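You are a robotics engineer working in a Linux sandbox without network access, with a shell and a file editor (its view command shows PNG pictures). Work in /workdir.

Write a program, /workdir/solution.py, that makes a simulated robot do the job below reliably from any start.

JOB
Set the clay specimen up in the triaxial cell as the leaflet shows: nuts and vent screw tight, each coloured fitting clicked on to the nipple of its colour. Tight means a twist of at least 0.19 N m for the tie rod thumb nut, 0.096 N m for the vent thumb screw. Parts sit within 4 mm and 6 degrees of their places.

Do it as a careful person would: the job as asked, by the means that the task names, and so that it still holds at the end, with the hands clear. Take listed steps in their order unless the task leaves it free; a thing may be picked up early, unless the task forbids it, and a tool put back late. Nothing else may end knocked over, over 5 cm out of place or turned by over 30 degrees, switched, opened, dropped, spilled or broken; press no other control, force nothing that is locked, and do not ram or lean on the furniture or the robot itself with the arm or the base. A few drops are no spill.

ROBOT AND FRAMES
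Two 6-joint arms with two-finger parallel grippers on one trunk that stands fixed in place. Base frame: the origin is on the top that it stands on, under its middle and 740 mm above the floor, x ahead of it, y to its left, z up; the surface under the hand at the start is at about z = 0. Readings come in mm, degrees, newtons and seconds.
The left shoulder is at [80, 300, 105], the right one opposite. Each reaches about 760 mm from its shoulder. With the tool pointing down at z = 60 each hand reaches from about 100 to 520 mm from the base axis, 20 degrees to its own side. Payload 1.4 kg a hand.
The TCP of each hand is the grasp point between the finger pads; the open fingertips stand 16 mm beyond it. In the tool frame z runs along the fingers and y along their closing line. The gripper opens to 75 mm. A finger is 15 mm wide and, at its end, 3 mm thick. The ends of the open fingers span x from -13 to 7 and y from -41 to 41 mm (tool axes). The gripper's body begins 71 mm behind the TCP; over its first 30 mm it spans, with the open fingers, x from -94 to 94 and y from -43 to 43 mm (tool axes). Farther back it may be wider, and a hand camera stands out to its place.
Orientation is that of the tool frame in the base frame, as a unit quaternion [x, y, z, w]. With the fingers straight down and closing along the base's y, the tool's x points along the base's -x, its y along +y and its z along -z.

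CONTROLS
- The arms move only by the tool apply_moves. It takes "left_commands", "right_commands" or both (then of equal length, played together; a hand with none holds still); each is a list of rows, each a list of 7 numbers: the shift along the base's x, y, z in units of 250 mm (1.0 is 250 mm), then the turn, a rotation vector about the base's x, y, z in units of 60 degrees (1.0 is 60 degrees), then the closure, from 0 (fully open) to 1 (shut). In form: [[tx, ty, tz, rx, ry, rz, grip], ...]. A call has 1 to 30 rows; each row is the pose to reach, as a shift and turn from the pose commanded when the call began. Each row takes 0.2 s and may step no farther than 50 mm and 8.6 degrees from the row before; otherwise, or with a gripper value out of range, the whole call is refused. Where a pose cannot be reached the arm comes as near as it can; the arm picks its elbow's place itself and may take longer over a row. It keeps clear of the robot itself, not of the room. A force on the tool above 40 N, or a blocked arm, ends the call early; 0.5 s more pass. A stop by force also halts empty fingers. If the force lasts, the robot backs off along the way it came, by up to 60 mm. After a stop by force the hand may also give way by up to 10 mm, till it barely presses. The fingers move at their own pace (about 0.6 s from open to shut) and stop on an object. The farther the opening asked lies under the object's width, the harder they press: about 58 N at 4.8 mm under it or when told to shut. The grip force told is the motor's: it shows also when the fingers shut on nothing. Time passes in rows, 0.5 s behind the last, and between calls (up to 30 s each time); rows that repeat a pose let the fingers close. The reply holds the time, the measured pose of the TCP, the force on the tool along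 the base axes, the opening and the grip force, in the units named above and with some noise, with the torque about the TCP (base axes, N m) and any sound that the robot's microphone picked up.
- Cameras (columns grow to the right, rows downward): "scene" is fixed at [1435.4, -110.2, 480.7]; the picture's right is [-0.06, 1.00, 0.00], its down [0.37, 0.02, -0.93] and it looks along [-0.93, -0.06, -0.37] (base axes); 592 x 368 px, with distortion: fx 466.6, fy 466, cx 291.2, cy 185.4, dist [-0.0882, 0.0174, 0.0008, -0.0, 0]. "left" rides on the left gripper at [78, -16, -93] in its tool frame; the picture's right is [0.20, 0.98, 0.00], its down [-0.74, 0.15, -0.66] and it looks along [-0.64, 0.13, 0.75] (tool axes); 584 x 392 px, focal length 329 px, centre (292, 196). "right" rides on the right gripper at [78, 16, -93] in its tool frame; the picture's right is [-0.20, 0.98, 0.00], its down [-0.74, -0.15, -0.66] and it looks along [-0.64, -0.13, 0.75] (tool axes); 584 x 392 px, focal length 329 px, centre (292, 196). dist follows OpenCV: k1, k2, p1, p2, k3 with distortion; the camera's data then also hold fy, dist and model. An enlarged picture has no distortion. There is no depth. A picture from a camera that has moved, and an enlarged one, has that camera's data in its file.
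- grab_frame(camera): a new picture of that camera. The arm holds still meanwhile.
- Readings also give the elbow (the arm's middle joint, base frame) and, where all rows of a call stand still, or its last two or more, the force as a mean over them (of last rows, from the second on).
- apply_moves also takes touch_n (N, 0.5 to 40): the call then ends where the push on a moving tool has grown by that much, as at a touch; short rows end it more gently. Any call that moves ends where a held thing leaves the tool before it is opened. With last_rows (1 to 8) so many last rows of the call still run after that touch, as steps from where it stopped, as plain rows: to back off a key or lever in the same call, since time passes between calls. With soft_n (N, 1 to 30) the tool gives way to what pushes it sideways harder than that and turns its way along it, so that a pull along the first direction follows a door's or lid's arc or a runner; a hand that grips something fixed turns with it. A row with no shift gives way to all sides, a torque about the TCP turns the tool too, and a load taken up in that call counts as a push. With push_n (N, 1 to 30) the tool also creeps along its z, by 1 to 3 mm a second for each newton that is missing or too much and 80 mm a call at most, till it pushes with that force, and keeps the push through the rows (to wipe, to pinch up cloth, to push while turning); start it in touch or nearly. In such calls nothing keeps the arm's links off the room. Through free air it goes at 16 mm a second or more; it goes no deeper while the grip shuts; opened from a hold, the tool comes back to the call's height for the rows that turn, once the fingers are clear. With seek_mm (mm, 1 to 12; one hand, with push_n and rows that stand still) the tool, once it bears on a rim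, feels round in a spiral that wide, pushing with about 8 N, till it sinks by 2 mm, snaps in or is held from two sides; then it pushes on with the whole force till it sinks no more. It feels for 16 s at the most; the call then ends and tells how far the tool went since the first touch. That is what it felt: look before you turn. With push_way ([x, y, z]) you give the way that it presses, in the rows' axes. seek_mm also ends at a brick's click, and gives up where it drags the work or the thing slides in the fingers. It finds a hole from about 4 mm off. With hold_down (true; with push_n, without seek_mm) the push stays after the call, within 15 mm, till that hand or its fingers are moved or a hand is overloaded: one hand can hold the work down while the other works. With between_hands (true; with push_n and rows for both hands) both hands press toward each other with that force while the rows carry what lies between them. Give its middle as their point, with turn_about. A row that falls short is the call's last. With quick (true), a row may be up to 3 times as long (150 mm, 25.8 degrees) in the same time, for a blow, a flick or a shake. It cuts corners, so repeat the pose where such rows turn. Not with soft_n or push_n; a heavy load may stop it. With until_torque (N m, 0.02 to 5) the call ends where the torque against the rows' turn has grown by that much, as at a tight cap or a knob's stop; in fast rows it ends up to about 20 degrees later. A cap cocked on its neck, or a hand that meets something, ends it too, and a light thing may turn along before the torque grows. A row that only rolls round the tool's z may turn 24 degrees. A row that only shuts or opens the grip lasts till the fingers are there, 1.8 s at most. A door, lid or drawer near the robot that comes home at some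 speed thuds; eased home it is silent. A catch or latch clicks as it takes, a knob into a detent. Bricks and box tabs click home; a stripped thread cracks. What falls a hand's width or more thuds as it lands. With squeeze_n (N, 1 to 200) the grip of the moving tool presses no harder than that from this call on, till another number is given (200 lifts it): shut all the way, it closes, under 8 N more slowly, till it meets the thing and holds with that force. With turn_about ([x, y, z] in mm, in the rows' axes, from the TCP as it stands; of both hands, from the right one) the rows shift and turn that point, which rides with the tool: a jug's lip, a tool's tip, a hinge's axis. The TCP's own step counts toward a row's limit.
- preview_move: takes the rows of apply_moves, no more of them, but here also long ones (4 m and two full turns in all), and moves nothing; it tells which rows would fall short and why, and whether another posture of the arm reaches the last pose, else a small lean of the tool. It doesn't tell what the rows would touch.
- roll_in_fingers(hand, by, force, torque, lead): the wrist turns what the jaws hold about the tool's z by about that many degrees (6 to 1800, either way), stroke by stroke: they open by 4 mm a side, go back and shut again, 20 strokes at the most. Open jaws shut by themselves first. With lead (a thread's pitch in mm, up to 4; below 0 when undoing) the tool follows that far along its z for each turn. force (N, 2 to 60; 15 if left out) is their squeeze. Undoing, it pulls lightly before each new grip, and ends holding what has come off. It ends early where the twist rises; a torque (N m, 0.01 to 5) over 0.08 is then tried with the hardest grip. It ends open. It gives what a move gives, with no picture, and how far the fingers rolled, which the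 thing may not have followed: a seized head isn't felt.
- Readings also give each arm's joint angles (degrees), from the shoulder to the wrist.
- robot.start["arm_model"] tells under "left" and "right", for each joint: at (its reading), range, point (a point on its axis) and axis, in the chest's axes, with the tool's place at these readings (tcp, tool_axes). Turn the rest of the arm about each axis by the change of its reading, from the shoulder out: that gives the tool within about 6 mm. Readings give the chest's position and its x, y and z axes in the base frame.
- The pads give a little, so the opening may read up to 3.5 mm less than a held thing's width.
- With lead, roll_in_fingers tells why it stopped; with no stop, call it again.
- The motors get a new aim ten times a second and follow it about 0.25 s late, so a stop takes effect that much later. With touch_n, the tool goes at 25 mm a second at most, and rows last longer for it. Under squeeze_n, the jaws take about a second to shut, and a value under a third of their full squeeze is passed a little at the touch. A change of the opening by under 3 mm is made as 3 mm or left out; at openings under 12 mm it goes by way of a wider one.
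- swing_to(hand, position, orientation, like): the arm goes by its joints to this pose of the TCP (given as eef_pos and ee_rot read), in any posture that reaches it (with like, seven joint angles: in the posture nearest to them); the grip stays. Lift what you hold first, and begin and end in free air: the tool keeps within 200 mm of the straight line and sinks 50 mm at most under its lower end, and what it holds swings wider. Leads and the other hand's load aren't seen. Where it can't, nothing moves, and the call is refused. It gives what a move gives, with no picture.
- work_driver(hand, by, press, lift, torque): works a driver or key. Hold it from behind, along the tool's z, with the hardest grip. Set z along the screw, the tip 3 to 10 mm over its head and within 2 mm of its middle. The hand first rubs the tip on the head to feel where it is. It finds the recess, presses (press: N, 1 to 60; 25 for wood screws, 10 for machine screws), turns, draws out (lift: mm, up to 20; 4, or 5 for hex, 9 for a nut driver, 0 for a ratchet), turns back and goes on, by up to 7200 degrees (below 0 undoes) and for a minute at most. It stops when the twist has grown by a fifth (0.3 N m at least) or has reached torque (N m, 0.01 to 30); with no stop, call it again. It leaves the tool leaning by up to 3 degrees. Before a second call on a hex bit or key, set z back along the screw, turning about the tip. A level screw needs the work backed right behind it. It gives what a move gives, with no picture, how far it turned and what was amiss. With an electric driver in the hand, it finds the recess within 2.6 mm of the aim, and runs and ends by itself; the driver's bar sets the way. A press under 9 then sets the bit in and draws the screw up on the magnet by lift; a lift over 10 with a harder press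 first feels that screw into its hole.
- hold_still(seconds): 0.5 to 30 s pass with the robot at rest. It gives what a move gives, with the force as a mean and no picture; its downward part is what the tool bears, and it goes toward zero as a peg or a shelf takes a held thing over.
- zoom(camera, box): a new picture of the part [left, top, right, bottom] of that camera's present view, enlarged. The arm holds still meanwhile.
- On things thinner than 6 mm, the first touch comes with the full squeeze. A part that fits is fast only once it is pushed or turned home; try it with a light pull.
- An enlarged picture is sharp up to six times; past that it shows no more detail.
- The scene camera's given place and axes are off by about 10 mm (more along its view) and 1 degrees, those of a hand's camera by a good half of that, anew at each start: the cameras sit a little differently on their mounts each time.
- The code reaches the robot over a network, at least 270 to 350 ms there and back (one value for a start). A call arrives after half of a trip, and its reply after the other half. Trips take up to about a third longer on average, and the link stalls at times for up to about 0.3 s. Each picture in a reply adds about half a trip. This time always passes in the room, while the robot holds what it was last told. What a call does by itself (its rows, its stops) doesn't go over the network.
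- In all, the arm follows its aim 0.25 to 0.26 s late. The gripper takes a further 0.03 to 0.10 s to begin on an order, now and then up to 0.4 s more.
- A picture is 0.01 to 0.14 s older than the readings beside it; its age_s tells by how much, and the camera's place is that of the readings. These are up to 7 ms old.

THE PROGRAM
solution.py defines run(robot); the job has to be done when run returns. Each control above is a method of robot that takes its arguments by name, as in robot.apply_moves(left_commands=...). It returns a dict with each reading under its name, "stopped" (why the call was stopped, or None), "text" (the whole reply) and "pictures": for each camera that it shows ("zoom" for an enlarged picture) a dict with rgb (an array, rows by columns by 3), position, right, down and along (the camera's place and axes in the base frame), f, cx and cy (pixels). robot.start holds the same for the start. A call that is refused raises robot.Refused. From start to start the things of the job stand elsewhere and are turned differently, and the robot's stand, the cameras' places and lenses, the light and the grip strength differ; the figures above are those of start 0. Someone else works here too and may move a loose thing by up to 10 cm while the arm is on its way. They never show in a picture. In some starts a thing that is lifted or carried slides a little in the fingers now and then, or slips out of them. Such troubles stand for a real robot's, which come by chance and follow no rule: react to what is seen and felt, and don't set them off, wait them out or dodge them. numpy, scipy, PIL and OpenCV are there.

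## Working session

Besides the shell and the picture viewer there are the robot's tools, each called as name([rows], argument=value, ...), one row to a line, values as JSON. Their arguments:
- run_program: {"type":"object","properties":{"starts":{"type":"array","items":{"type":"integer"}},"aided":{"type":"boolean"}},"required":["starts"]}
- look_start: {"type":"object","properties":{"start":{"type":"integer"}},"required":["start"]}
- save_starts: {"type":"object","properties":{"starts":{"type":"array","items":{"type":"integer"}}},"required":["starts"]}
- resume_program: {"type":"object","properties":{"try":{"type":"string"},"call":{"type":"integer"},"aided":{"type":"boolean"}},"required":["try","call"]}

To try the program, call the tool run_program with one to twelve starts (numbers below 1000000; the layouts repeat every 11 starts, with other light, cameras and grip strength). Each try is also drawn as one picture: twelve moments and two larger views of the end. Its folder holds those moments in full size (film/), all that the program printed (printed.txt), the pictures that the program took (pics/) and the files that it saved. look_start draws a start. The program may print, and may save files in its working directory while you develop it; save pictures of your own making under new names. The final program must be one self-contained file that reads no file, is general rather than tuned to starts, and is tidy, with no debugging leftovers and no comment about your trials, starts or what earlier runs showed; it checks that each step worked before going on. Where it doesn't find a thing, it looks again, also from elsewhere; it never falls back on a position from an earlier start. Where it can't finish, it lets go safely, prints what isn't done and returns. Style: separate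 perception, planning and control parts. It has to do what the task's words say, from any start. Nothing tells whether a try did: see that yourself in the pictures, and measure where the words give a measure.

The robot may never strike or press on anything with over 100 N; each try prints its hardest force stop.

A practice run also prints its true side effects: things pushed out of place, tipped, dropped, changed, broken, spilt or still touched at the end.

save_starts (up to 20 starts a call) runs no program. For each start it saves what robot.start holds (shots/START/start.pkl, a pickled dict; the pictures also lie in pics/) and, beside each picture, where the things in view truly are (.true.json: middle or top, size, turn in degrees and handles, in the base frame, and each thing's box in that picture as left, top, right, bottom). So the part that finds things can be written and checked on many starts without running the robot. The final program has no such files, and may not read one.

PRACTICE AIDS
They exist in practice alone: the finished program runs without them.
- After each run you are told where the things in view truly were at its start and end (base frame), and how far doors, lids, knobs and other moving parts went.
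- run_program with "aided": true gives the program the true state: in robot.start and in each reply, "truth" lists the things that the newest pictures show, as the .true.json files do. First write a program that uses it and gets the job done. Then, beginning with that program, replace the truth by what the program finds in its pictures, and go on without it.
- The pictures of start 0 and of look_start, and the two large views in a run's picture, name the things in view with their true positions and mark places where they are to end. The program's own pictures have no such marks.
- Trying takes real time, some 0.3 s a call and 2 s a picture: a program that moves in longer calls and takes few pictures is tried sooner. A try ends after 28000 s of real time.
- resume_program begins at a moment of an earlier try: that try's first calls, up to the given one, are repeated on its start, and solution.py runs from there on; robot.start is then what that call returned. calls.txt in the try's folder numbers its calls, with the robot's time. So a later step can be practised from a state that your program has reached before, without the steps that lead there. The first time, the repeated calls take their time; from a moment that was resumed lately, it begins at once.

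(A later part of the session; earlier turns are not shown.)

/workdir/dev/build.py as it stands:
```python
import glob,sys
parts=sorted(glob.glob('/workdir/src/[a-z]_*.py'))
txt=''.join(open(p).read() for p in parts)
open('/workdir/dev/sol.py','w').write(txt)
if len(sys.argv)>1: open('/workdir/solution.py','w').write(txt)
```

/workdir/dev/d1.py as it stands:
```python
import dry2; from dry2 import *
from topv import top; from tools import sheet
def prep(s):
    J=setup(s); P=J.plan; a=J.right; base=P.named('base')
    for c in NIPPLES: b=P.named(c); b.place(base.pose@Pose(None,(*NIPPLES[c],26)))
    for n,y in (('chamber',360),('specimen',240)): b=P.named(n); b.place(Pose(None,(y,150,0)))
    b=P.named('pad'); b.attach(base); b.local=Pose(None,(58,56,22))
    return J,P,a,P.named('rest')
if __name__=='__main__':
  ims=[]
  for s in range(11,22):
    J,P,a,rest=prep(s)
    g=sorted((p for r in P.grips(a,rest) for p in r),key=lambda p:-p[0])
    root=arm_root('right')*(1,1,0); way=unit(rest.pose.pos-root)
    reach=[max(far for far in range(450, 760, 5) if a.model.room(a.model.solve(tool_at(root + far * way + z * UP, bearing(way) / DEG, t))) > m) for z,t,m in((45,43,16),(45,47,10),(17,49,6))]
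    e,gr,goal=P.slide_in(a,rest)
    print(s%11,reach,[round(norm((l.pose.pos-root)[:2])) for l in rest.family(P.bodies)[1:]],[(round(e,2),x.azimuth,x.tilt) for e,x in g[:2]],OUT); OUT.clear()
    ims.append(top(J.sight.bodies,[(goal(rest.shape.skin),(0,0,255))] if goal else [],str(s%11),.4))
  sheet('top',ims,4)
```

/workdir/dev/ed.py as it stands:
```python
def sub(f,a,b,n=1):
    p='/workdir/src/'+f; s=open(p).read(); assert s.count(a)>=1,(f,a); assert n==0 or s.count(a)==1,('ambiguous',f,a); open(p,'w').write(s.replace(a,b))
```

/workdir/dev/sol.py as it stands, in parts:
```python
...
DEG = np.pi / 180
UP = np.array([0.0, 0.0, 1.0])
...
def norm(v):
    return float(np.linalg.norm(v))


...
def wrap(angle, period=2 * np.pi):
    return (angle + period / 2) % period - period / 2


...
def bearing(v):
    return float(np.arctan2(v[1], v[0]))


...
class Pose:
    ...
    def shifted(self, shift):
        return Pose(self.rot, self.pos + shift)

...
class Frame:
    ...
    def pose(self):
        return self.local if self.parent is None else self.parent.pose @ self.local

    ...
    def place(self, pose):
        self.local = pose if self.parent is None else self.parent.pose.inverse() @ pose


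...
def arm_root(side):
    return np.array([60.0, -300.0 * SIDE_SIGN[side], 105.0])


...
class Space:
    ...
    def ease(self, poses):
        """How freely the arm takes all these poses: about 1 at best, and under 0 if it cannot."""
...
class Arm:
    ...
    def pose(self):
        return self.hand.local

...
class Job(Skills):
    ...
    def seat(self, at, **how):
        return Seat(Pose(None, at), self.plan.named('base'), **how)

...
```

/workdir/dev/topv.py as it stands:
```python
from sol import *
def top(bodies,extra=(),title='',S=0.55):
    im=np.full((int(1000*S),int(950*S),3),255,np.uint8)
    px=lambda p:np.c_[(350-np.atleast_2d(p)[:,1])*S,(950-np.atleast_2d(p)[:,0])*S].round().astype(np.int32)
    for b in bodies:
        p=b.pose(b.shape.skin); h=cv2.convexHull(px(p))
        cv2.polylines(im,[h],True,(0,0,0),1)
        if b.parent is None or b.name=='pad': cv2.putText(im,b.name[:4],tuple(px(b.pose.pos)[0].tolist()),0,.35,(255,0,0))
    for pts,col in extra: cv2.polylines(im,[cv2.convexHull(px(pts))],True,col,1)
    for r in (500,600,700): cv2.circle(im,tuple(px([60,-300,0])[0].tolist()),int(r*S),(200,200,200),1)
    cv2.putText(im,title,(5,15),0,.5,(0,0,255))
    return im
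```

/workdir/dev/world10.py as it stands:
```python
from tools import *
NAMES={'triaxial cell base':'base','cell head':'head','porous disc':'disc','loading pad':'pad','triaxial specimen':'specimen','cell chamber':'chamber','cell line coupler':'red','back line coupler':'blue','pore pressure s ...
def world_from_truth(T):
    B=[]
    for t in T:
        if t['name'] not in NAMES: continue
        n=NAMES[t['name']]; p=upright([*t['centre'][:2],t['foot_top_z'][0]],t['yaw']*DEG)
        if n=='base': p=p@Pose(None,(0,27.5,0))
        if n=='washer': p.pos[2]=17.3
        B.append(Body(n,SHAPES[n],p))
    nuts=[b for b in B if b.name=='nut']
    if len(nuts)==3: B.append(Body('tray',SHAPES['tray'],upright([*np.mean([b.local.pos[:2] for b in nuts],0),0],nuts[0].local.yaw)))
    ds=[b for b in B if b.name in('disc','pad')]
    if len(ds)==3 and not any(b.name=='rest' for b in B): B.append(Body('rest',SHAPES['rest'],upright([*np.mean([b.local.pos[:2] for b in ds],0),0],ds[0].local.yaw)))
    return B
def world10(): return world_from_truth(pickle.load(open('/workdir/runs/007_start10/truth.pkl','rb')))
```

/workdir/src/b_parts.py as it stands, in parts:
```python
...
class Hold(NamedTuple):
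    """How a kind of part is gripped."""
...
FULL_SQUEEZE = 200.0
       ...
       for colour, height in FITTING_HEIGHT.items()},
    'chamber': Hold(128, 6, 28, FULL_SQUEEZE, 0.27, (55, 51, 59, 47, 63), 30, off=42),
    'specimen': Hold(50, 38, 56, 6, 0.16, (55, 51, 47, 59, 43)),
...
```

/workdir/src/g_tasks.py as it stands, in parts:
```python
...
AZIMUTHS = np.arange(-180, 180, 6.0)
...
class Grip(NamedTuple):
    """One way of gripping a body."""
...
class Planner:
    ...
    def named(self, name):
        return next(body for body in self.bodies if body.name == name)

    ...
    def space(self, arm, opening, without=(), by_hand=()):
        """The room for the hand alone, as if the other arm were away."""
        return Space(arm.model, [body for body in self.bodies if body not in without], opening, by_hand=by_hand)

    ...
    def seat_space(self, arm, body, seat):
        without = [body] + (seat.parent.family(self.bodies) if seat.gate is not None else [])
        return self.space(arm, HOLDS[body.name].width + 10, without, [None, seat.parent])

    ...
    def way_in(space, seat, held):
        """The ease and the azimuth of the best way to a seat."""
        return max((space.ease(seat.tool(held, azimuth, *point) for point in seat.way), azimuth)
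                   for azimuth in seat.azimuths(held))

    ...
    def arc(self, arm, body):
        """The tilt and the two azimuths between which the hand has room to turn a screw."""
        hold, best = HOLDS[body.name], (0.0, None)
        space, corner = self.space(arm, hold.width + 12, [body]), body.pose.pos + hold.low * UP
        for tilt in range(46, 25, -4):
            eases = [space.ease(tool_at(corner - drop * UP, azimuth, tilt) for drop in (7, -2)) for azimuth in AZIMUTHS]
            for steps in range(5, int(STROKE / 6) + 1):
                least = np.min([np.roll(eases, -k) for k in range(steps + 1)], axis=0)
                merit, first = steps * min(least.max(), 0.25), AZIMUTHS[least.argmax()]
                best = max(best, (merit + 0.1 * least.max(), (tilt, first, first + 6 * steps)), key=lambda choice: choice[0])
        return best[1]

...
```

```bash
cd /workdir; cat runs/040_start10/solution.py | head -50; grep -i -n "grip\|width" runs/040_start10/printed.txt | head; echo; cat runs/046_start10/solution.py | head -40;  head -30 runs/046_start10/printed.txt; grep -n "def grasp_pose" -A12 dev/exp.py;  grep -n "def pick" -A28 dev/exp.py
```

```text
import sys; sys.path.insert(0,'/workdir/dev')
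from exp import *
def run(robot):
    x=restore(robot,'039_start10/s17'); a=x.R; base=x.get('base'); ch=x.get('chamber'); C=base.pose.pos; anch=[base,x.get('pad'),x.get('specimen')]
    pick(x,a,ch,128,55,corner_g(55,0),26,200,az=30,off=-42,up=32,back=0,half=75,lift=30,weight=.27); x.keep('s18')
    G=lambda z: hover(a,C+UP*z,yaw_for(a,9))
    x.go(a,G(215),10,25); P=foot(a); a.settle(G(215),P,1,3)
    x.look('ch0',a,[],C+UP*215,110,anchors=anch,held=spread(2,(3,3,0))); P=foot(a); print(ch.pose.lean/DEG,ch.local.pos)
    a.settle(G(212),P,1,3); T0=G(212); tr=[]
    for z in range(204,40,-8):
        a.steer(G(z),P,.3,T0); T0=G(z); tr.append((a.pose(P)-T0(P)).round(1))
    print(np.array(tr).T)
    x.look('ch1',a,[],C+UP*60,90,anchors=anch,held=spread(1.5,(2,2,0))); P=foot(a); print(ch.pose.lean/DEG,ch.local.pos); x.keep('s19')
    ok,GG=insert(x,a,C+UP*29,sink=4,name='chamber',yaw=yaw_for(a,9),up=6); x.zoom('z0',C+UP*50,90)
    for F in (2,5,8):
        a.bias[:]=0; a.press(G(22),P,(0,0,-F),hold=2); print(F,ch.pose.pos-C,ch.pose.lean/DEG,sounds(a))
    x.zoom('z1',C+UP*50,90); x.keep('s20')
4:gripped pos [400.41  77.08 142.56] err [0.3  0.6  0.65] [ 0.26 -0.38 -0.35] lag [-0.1   0.27 -0.09  0.22  0.26 -0.21] F [0.42 0.83 0.95] T [-0.07  0.05 -0.02] w 7.2 52.7 

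import sys; sys.path.insert(0,'/workdir/dev')
from exp import *
def run(robot):
    x=restore(robot,'045_start10/s22'); a=x.R; e=x.L; base=x.get('base'); ch=x.get('chamber'); head=x.get('head'); C=base.pose.pos; anch=[base,ch,head]
    w=x.get('washer',0); spot=base.pose((*RODS[0],198))
    pick(x,a,w,1.5,45,corner_g(45,4.5),36,20,up=25,back=10,half=40,lift=35)
    G=onto(x,a,spot,25,anch,'w0',eye=e)
    a.line(G(-15),4); print(w.pose.pos); a.grip(32); x.drop(a); w.local=upright(spot-21*UP); a.line(a.pose.shifted(UP*40),10); x.zoom('z0',spot,50)
    n=x.get('nut',0); pick(x,a,n,11,45,corner_g(45,4.5),40,20,up=25,back=10,half=40,lift=35)
    G=onto(x,a,spot,75,anch+[w],'n0',eye=e); x.zoom('z1',spot,50); x.snap('e1',e,spot,40); x.keep('s23')
  best az [ 0.75 55.    6.3  37.44]
  look pickwash11 hand [-0.58 -2.55  0.37 -0.46 -0.38  0.01] sd [0.09 0.18 0.07] ['0.97/242', '0.92/140']
  look pickwash11 washer [-2.14 -0.74  0.    0.   -0.    0.  ] sd [0.13 0.18 0.  ] ['0.97/242', '0.88/46']
at washer pos [274.88   3.5   28.09] err [-0.13  0.28 -1.48] [0.05 0.11 0.08] lag [ 0.12 -0.32 -0.09  0.28  0.4   0.  ] F [-0.9  0.4 -1.5] T [ 0.04 -0.01  0.01] w 36.3 0.1 
gripped pos [275.02   2.69  27.89] err [ 0.01 -0.52 -1.69] [-0.18  0.06 -0.04] lag [ 0.12 -0.29 -0.07  0.06  0.19  0.04] F [-0.4  -0.38 -0.3 ] T [ 0.02 -0.02 -0.03] w 19.8 16.0 
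lifted pos [274.7    2.43  63.77] err [-0.32 -0.27  0.89] [ 0.14 -0.02 -0.04] lag [ 0.1  -0.15 -0.22  0.2   0.06 -0.08] F [ 0.15 -0.15 -0.72] T [0.01 0.01 0.  ] w 19.8 15.7 
  in hand w0i [ 1.91  0.99 -0.92  5.93  1.46  0.  ] 0.99/171
  look w0 hand [-0.48 -1.55  0.54 -0.06  0.06  0.06] sd [0.04 0.03 0.05] ['0.87/26', '0.86/64', '0.98/49']
  look w0 hand [-1.5  -0.94  0.13 -0.    0.02  0.21] sd [0.12 0.11 0.18] ['0.87/26', '0.86/64', '0.98/49']
  look w0 washer [ 0.07 -0.25 -0.03  0.2  -0.15 -0.  ] sd [0.12 0.12 0.03] ['0.98/136', '0.59/42', '0.75/33']
[[-0.5 -0.4 -0.5 -0.1 -0.1  0.  -0.2 -0.2  0.3  0.2  0.3  0.3 -0.2]
 [ 0.3  0.1  0.3 -0.3  0.3 -0.1  0.4  0.4 -0.2 -0.  -0.1  0.2  0.7]
 [ 6.6  5.9  5.8  3.   2.7  3.   2.6  0.2 -0.  -1.2 -1.2 -1.4 -2.9]]
[ 359.22 -163.49  181.77]
  best az [ 0.76 60.    6.5  24.63]
  look picknut12 hand [-0.18 -1.75  0.66  0.88 -0.58  0.44] sd [0.11 0.25 0.08] ['0.23/60', '0.36/77']
  look picknut12 nut [ 4.75 -4.46  0.    0.    0.   -0.  ] sd [0.21 0.23 0.  ] ['0.23/60', '0.10/12']
at nut pos [215.16 -25.79  28.84] err [ 0.04 -0.52 -0.93] [ 0.1   0.04 -0.13] lag [ 0.03  0.39 -0.27  0.13  0.02 -0.1 ] F [0.1 0.  0.4] T [-0.01  0.03  0.03] w 39.9 0.0 
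gripped pos [214.57 -25.47  27.  ] err [-0.56 -0.2  -2.77] [-0.07  0.16 -0.01] lag [-0.1   0.01 -0.33  0.37  0.01 -0.1 ] F [ 0.14 -0.11  0.11] T [ 0.    0.01 -0.01] w 0.0 38.8 
lifted pos [213.45 -26.67  60.17] err [-1.12 -1.2  -1.83] [-0.27  0.14  0.05] lag [-0.05 -0.39 -0.42  0.19 -0.02  0.01] F [ 0.11  0.01 -1.99] T [0.03 0.   0.01] w 0.0 38.5 
  in hand n0i [ 0.02  1.81 -0.03  0.28  9.82  0.01] 0.77/114
  look n0 hand [-0.06 -0.18  0.39 -0.18 -0.23  0.05] sd [0.03 0.04 0.06] ['0.82/36', '0.86/60', '0.98/45']
  look n0 hand [-0.69 -0.46  0.5  -0.02  0.06  0.14] sd [0.12 0.11 0.17] ['0.82/36', '0.86/60', '0.98/45']
  look n0 nut [-0.01  0.72 -1.49 -3.57  3.36 -0.01] sd [0.12 0.21 0.04] ['0.73/117', '0.08/6', '0.39/29']
[[ 0.5  0.5  0.7  0.4  0.   0.6  0.4  0.1  0.2  0.   0.   1.6  0.8]
 [ 0.1  0.5  0.5  0.3 -0.2 -0.1 -0.2 -0.2 -0.   0.  -0.   0.1  0.1]
 [ 6.7  6.9  5.9  4.5  3.1  2.5  2.   0.3 -1.4 -3.1 -3.7 -4.3 -4.3]]
kept s23 at clock 1241.3
111:def pick(x,a,b,h,tilt,g,opening,squeeze=200,up=40,az=None,off=0,half=45,back=0,lift=None,weight=0):
112-    if az is None: az=best_az(x,a,b.pose.pos+UP*h,tilt,g,opening,(0,up),skip=[b],off=off,by_hand=[None])
113-    tool=lambda: tool_at(b.pose.pos+UP*h+off*heading((az+90)*DEG),az,tilt,g)
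114-    d=UP*up-back*heading(az*DEG)
115-    a.grip(opening); x.go(a,tool().shifted(d)); x.look(f'pick{b.name[:4]}{x.n}',a,[b],b.pose.pos+UP*h*.7,half); x.n+=1
116-    a.line(tool().shifted(d*.6),10); a.line(tool(),8); a.settle(tool()); x.show(a,'at '+b.name,tool())
117-    a.grip(0,squeeze,hold=6); x.show(a,'gripped',tool()); x.hold(a,b)
118-    b.local.pos[1]=round(b.local.pos[1]/42)*42
119-    a.weight=weight; T=a.pose.shifted(UP*(lift or up)); a.line(T,10,hold=2); x.show(a,'lifted',T)
120-    return az
121-def hover_for(a,goal):
122-    """tool pose that puts the load at goal (keeping the load's present yaw)"""
123-    return upright(goal,a.load.pose.yaw)@a.load.local.inverse()
124-def sounds(a): return [l for l in a.text.split('\n') if not l.startswith(('left_','right_','chest','clock','left j','right j','stops so'))]
125-
126-def foot(a): return a.load.local.pos
127-def insert(x,a,spot,sink=3.0,name='',yaw=None,up=5,spiral=True):
128-    """lower the load's foot through spot (the entry point)"""
129-    T=lambda h: upright(spot+UP*h,a.load.pose.yaw if yaw is None else yaw)@a.load.local.inverse()
130-    G=T(0); P=foot(a); z=lambda: a.load.pose.pos[2]-spot[2]
131-    a.line(G.shifted(UP*up),6); a.settle(G.shifted(UP*up),P,0.5,3)
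132-    h=up; tr=[]
133-    while z()>-sink and h>-sink-4:
134-        h-=1; a.steer(G.shifted(UP*h),P); tr.append(np.round(a.load.pose.pos-spot,1).tolist())
135-    print(' insert',name,tr)
136-    if z()>-sink+1 and spiral:
137-        here=G.shifted(UP*z()); a.bias[:]=0; a.press(here,P,(0,0,-3.5)); print('  pressed',a.load.pose.pos-spot)
138-        for k in range(6):
139-            if z()<-sink: break
```

```bash
cd /workdir/dev; export OMP_NUM_THREADS=1; python3 - <<'E'
from ed import sub
sub('b_parts.py',"Hold(128, 6, 28, FULL_SQUEEZE, 0.27, (55, 51, 59, 47, 63), 30, off=42)","Hold(129, 9, 28, FULL_SQUEEZE, 0.27, (55, 59, 51), 30, off=42)")
E
python3 build.py; (timeout 570 python3 dry2.py -v 11 > /tmp/a.txt & timeout 570 python3 dry2.py 12 13 14 > /tmp/b.txt; wait); tail -n +13 /tmp/a.txt; cat /tmp/b.txt
```

```text
  putting the disc rest back: 1s 0.81 az42 t47 [ 631. -215.],157->[ 729. -208.],145 
  the chamber: 1s 0.32 az54 t59 s-1 ->az0 
  the head: 1s 0.54 az0 t52 ->az8 EYE[444. 114. 242.] 
  washer 1: 3s 0.64 az54 t30 0.64 az66 t30 0.63 az108 t30 0.64 az66 t30 ->az24 
  washer 2: 2s 0.62 az54 t48 0.62 az78 t48 0.62 az54 t48 ->az24 
  washer 3: 1s 0.63 az78 t48 ->az30 
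  starting nut 1: 1s 0.79 az54 t42 0.79 az66 t42 0.78 az102 t42 0.79 az66 t42 ->az24 
  running nut 1 down: 1s arc(46, -36, 78) 
  starting nut 2: 1s 0.79 az54 t42 0.78 az102 t42 0.79 az54 t42 ->az18 
  running nut 2 down: 0s arc(46, -30, 72) 
  starting nut 3: 1s 0.78 az102 t42 ->az30 
  running nut 3 down: 1s arc(46, -24, 90) 
  tightening nut 3: 0s arc(42, -18, 66) 
  tightening nut 2: 0s arc(46, -36, 78) !!! the right arm does not reach that far tighten_nut>straddle>straddle>go>postures
  cpu 34 sim 1078 calls 602
== layout 1
  the head: 0s NONE !!! find_again head set_head>bring>fetch>find_again
  cpu 18 sim 553 calls 358
== layout 2
  cpu 39 sim 1314 calls 705
== layout 3
  cpu 31 sim 1317 calls 709
```

```bash
cd /workdir/dev; export OMP_NUM_THREADS=1; python3 - <<'E'
from ed import sub
sub('g_tasks.py',"for drop in (7, -2))","for drop in (7, -2, -30))")
E
python3 build.py; cat > d2.py <<'E'
from d1 import *
for s in range(11,22):
    J,P,a,rest=prep(s)
    for n in('specimen','pad'): P.bodies.remove(P.named(n))
    P.named('chamber').place(P.named('base').pose.shifted(22*UP))
    b=P.named('head'); seat=J.seat((0,0,164),way=((0,0),(0,52)),keyed=True); sp=P.seat_space(a,b,seat); tk=P.space(a,50,by_hand=[None,b])
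    root=arm_root('right')*(1,1,0)
    print(s%11,'head r',round(norm(b.pose.pos-root)),'bear',round(bearing(b.pose.pos-root)/DEG),'turn',round(wrap(seat.pose.yaw-b.pose.yaw)/DEG))
    for t in (42,48,52,55):
        T=[tk.ease(map(Grip(b,az,t).tool,(0,1))) for az in AZIMUTHS]; G=[P.way_in(sp,seat,Grip(b,az,t).held)[0] for az in AZIMUTHS]
        f=lambda E:(AZIMUTHS[np.array(E)>0].tolist() or [0])
        print('   ',t,'take',f(T)[0],f(T)[-1],round(max(T),2),'give',f(G)[0],f(G)[-1],round(max(G),2),'both',round(max(map(min,T,G)),2))
E
timeout 550 python3 d2.py
```

```text
0 head r 619 bear -8 turn 8
    42 take 0 0 -1.0 give -36.0 72.0 1.0 both -1.0
    48 take -48.0 0.0 0.57 give -36.0 72.0 1.0 both 0.53
    52 take -48.0 6.0 0.7 give -42.0 78.0 1.0 both 0.57
    55 take -54.0 12.0 0.13 give -42.0 78.0 0.9 both 0.13
1 head r 612 bear -8 turn -22
    42 take -36.0 -30.0 0.1 give -6.0 108.0 0.99 both -1.0
    48 take -48.0 -30.0 0.38 give -6.0 108.0 0.99 both -1.0
    52 take -54.0 -30.0 0.53 give -12.0 108.0 0.98 both -1.0
    55 take -54.0 -24.0 0.11 give -12.0 114.0 0.87 both -1.0
2 head r 586 bear -6 turn -13
    42 take -54.0 18.0 0.97 give -12.0 96.0 0.99 both 0.63
    48 take -60.0 18.0 1.0 give -18.0 102.0 0.99 both 0.67
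    52 take -60.0 24.0 0.71 give -18.0 102.0 0.99 both 0.62
    55 take -60.0 24.0 0.13 give -18.0 102.0 0.99 both 0.13
3 head r 592 bear -11 turn 10
    42 take -54.0 36.0 0.99 give -42.0 72.0 0.99 both 0.92
    48 take -60.0 42.0 0.99 give -42.0 72.0 0.99 both 0.88
    52 take -66.0 42.0 0.7 give -48.0 72.0 0.94 both 0.62
    55 take -66.0 42.0 0.13 give -48.0 78.0 0.83 both 0.13
4 head r 581 bear -8 turn 16
    42 take -54.0 0.0 0.58 give -42.0 66.0 0.99 both 0.58
    48 take -60.0 0.0 0.82 give -48.0 66.0 0.99 both 0.65
    52 take -66.0 12.0 0.62 give -48.0 72.0 0.92 both 0.57
    55 take -66.0 18.0 0.13 give -48.0 72.0 0.82 both 0.13
5 head r 606 bear -7 turn -5
    42 take -36.0 24.0 1.0 give -30.0 84.0 0.99 both 0.87
    48 take -48.0 36.0 1.0 give -30.0 90.0 0.99 both 0.9
    52 take -54.0 42.0 0.7 give -30.0 90.0 0.99 both 0.63
    55 take -54.0 42.0 0.13 give -30.0 90.0 0.92 both 0.13
6 head r 608 bear -5 turn 0
    42 take -42.0 30.0 1.0 give -30.0 84.0 0.99 both 0.91
    48 take -48.0 42.0 1.0 give -36.0 84.0 0.99 both 0.91
    52 take -54.0 42.0 0.7 give -36.0 84.0 0.99 both 0.66
    55 take -54.0 42.0 0.13 give -36.0 84.0 0.95 both 0.13
7 head r 599 bear -8 turn -28
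    42 take -36.0 18.0 0.5 give 6.0 114.0 0.99 both 0.23
    48 take -48.0 30.0 0.99 give 0.0 114.0 0.99 both 0.44
    52 take -48.0 36.0 0.7 give 0.0 120.0 0.99 both 0.48
    55 take -54.0 36.0 0.13 give 0.0 120.0 0.98 both 0.12
8 head r 559 bear -8 turn 20
    42 take -66.0 30.0 0.99 give -36.0 54.0 0.99 both 0.96
    48 take -66.0 36.0 0.99 give -48.0 60.0 0.99 both 0.92
    52 take -72.0 36.0 0.7 give -48.0 66.0 0.96 both 0.67
    55 take -72.0 36.0 0.13 give -48.0 66.0 0.87 both 0.13
9 head r 596 bear -8 turn 5
    42 take -42.0 24.0 0.93 give -30.0 78.0 1.0 both 0.76
    48 take -48.0 30.0 0.99 give -36.0 84.0 1.0 both 0.88
    52 take -54.0 24.0 0.7 give -36.0 84.0 0.98 both 0.63
    55 take -60.0 18.0 0.13 give -36.0 84.0 0.88 both 0.13
10 head r 607 bear -7 turn 4
    42 take 0 0 -1.0 give -24.0 78.0 0.99 both -1.0
    48 take -30.0 -6.0 0.36 give -30.0 78.0 0.99 both 0.36
    52 take -42.0 0.0 0.58 give -30.0 84.0 0.97 both 0.31
    55 take -42.0 6.0 0.13 give -36.0 84.0 0.88 both 0.13
```

```bash
cd /workdir; grep -n "def peg_pose" -A14 dev/exp.py; cat runs/033_start10/solution.py; cat runs/034_start10/solution.py; cat runs/033_start10/printed.txt | cut -c1-220 | head -30
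```

```text
208:def peg_pose(a,p,az,lean):
209-    """tool pose with the held ram's lowest point at height p[2], its axis over p at z=8"""
210-    L=a.load.local; t0=np.arccos(-(L.rot[2,2]))/DEG
211-    R=aim(az,t0+lean); ax=R@L.rot[:,2]; foot_=R@L.pos
212-    z=p[2]+6*np.sqrt(1-ax[2]**2); s=(8-z)/ax[2]
213-    pos=np.r_[p[:2]-(foot_+s*ax)[:2],z-foot_[2]]
214-    return Pose(R,pos)
215-def end_pose(B,d,tilt,z=1.5,op=75):
216-    R=aim(B.yaw/DEG-180,tilt); P=np.array([6.2,0,15.4]); p=B((100-d,0,0)); pos=p-R@P; pos[2]=z-(R@lowest(R,op))[2]; return Pose(R,pos)
217-def end_tilt(a,B,d=14,room=9):
218-    return next((t for t in range(14,48,1) if a.model.room(a.model.solve(end_pose(B,d,t)))>room),47)
219-CORNER=np.array([6.2,0,15.4])
220-def corner_g(tilt,up): return CORNER-up*np.array([np.sin(tilt*DEG),0,np.cos(tilt*DEG)])
221-def gap_az(x): return wrap(x.get('base').pose.yaw+(-90+120+180)*DEG)/DEG
222-def yaw_for(a,az):
import sys; sys.path.insert(0,'/workdir/dev')
from exp import *
def run(robot):
    x=restore(robot,'030_start10/s4'); a=x.R; rest=x.get('rest'); ram=x.get('ram'); a.model.elbow_limit+=4
    a.line(a.pose.shifted((-25,0,45)),10); a.line(a.pose.shifted((-40,-40,30)),10)
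    az=pick(x,a,ram,82,43,(0,0,2),40,up=35,back=10,half=60,lift=50,weight=.1)
    x.look('ram',a,[],ram.pose((0,0,45)),70,held=spread(1.5,(3,3,0))); print(ram.local.pos,ram.pose.lean/DEG); x.keep('s6')
    p=rest.pose((86,-44,0)); best=max(((min(x.space(a,by_load=[None,rest]).gap(q,15)+min(a.model.room(q),15),99),-lean,az) for az in range(0,40,3) for lean in range(0,40,3) for q in [a.model.solve(peg_pose(a,p,az,lean))] if a.model.room(q)>0)); print(best)
    az,lean=best[2],-best[1]; S=peg_pose(a,p,az,lean); P=foot(a); print(why(x,a,S,limit=20))
    x.go(a,S.shifted(UP*40-25*heading(az*DEG)),12,30)
    x.look('rest',a,[],rest.pose((80,-10,25)),70,anchors=[rest,x.get('pad'),x.get('disc',1)],held=spread(1,(2,2,0))); S=peg_pose(a,p,az,lean); P=foot(a)
    a.line(S.shifted(UP*16),6); a.settle(S.shifted(UP*16),P)
    for h in range(14,-3,-2): a.steer(S.shifted(UP*h),P)
    c=S(P); print('down',a.pose(P)-S(P)); x.zoom('z0',c+UP*25,105); x.snap('h0',a); x.keep('s7')
    B=rest.pose; poses=[peg_pose(a,B((86,s,-1)),az,lean) for s in (-41,-38,-36)]
    for k in range(41):
        B=B.turned(UP*DEG,B((-75,0,0))); poses.append(peg_pose(a,B((86,-36,-1)),az,lean*max(0,1-k/70)))
    for k in range(0,44,11):
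        a.follow(a.postures(poses[k:k+11]),4); print(k,a.pose(P)-poses[k+10](P),a.force,a.stopped); x.zoom(f'z{1+k//11}',a.pose(P)+(30,-30,20),130)
    print('want',B.pos,B.yaw/DEG)
    a.line(a.pose.shifted(UP*40-8*B.rot[:,1]),10); x.zoom('z5',a.pose(P)+(30,-30,-30),130)
    x.look('ram2',a,[],ram.pose((0,0,45)),70,held=spread(2.5,(6,6,0))); x.keep('s8')
import sys; sys.path.insert(0,'/workdir/dev')
from exp import *
def run(robot):
    x=restore(robot,'033_start10/s8'); a=x.R; rest=x.get('rest'); ram=x.get('ram'); tray=x.get('tray'); rest.local=upright((739,-258,0),161*DEG)
    a.line(a.pose.shifted((-30,0,40)),10)
    spot=tray.pose((120,0,38)); yaw=best_turn(x,a,spot,(-25,20),by_load=[tray]); x.go(a,hover(a,spot+UP*20,yaw),12,30)
    x.look('holder',a,[],spot,60,anchors=[tray,x.get('vent screw'),x.get('nut',2),x.get('washer',2)],held=spread(1,(3,3,0)))
    ok,G=insert(x,a,spot,name='ram',yaw=yaw); print(ok)
    a.bias[:]=0; a.line(G.shifted(UP*-28),5); print(ram.pose.pos-spot); a.weight=0; a.line(G.shifted(UP*-30),5); a.grip(40); x.drop(a); ram.local=upright(spot-UP*30)
    a.line(a.pose.shifted(UP*35),10); x.zoom('z0',spot); x.keep('s9')
    T=lambda B=None:end_pose(B or rest.pose,14,45)
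    a.grip(75); x.go(a,T().shifted(UP*35-20*heading(-19*DEG)),12,30)
    x.look('rest',a,[rest],rest.pose((70,0,15)),70,doubt=spread((3,3,0),(0,0,2)),anchors=[x.get('pad'),x.get('disc',1),x.get('disc',0),x.get('head')])
    a.line(T().shifted(UP*14),8); a.settle(T().shifted(UP*14),(6,0,15))
    for h in (10,6,3,1,0): a.steer(T().shifted(UP*h),(6,0,15))
    x.show(a,'at board',T()); a.grip(0,14,hold=7); x.show(a,'gripped',T()); x.zoom('z1',rest.pose((80,0,20))); x.snap('h1',a); x.keep('s10')
    B0,B1=rest.pose,upright((580,-235,0),190*DEG); Bs=[between(B0,B1,s) for s in np.linspace(0,1,21)]
    poses=[end_pose(B,14,45-(45-22)*s,z=4) for B,s in zip(Bs,np.linspace(0,1,21))]
    for k in (1,11):
        a.follow(a.postures(poses[k:k+10]),7,hold=1); x.show(a,'slid',poses[k+9]); x.zoom(f'z{2+k//11}',Bs[k+9]((40,0,20)),150)
    rest.local=B1; a.line(a.pose.shifted(UP*-2),5); a.grip(75); a.line(a.pose.shifted(UP*50),10); x.keep('s11')
  best az [ 1.5 80.  25.  46. ]
  look pickram5 hand [ 0.5  -2.97 -1.54 -0.13  0.03  0.03] sd [0.09 0.32 0.15] [[0.95, 236.0], [0.96, 186.0]]
  look pickram5 ram [-2.24 -2.97 -0.    0.    0.    0.  ] sd [0.21 0.22 0.  ] [[0.95, 236.0], [0.95, 144.0]]
at ram pos [126.76 127.34  90.43] err [ 0.3   0.08 -1.03] [-0.04  0.12  0.  ] lag [ 0.01  0.19  0.02  0.03 -0.12 -0.  ] F [-0.6  0.1  0. ] T [-0.01  0.02  0.02] w 39.9 0.1 
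gripped pos [126.92 127.45  90.33] err [ 0.46  0.18 -1.14] [ 0.04  0.07 -0.01] lag [ 0.03  0.2  -0.07  0.21 -0.15  0.02] F [0.24 0.07 0.79] T [-0.04 -0.02  0.04] w 21.0 53.3 
lifted pos [126.02 126.61 135.49] err [-0.89 -0.84 -4.83] [-0.67  0.22 -0.  ] lag [-0.07 -0.78 -0.69 -0.53  0.02 -0.12] F [-0.19 -0.71 -2.92] T [ 0.02 -0.02  0.03] w 21.0 53.0 
  look ram hand [ 1.59 -0.2  -1.63  0.   -0.11 -0.03] sd [0.18 2.46 0.44] [[0.98, 206.0], [0.93, 140.0]]
  look ram ram [ 0.74 -0.6   0.03  0.07 -0.16  0.  ] sd [0.21 0.22 0.05] [[0.98, 206.0], [0.91, 98.0]]
[54.65  0.03 61.57] 0.47098295311438704
kept s6 at clock 403.7
(np.float64(18.047321583470143), -27, 15)
[('room', 5.8), ('pad', 'load', 14.1), ('rest', 'load', 5.1), ('palm z', np.float64(12.3))]
  look rest hand [ 0.54  0.73 -1.32 -0.11 -0.06 -0.08] sd [0.18 0.31 0.89] [[1.0, 1.0], [0.67, 118.0]]
  look rest ram [-0.96  0.63  0.01 -0.86 -0.41 -0.  ] sd [0.31 0.37 0.06] [[0.92, 202.0], [0.96, 68.0]]
down [-0.07 -0.03  2.11]
kept s7 at clock 432.0
0 [2.81 4.92 0.77] [ 4.6  1.1 -1.2] None
11 [3.28 5.17 0.89] [ 3.1  1.5 -0.3] None
22 [3.57 4.25 0.42] [-6.  -1.  -1.4] None
33 [2.68 5.05 0.63] [-1.   1.1 -1.6] None
want [ 744.55 -253.79    0.  ] 169.0
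  look ram2 hand [-0.01 -0.32  1.23 -0.15  0.36  0.11] sd [1.36 0.46 0.96] [[0.91, 195.0], [0.91, 253.0]]
  look ram2 ram [-0.37  0.6   0.16  0.93  0.6  -0.  ] sd [0.41 0.44 0.05] [[0.91, 195.0], [0.88, 145.0]]
kept s8 at clock 451.5
```

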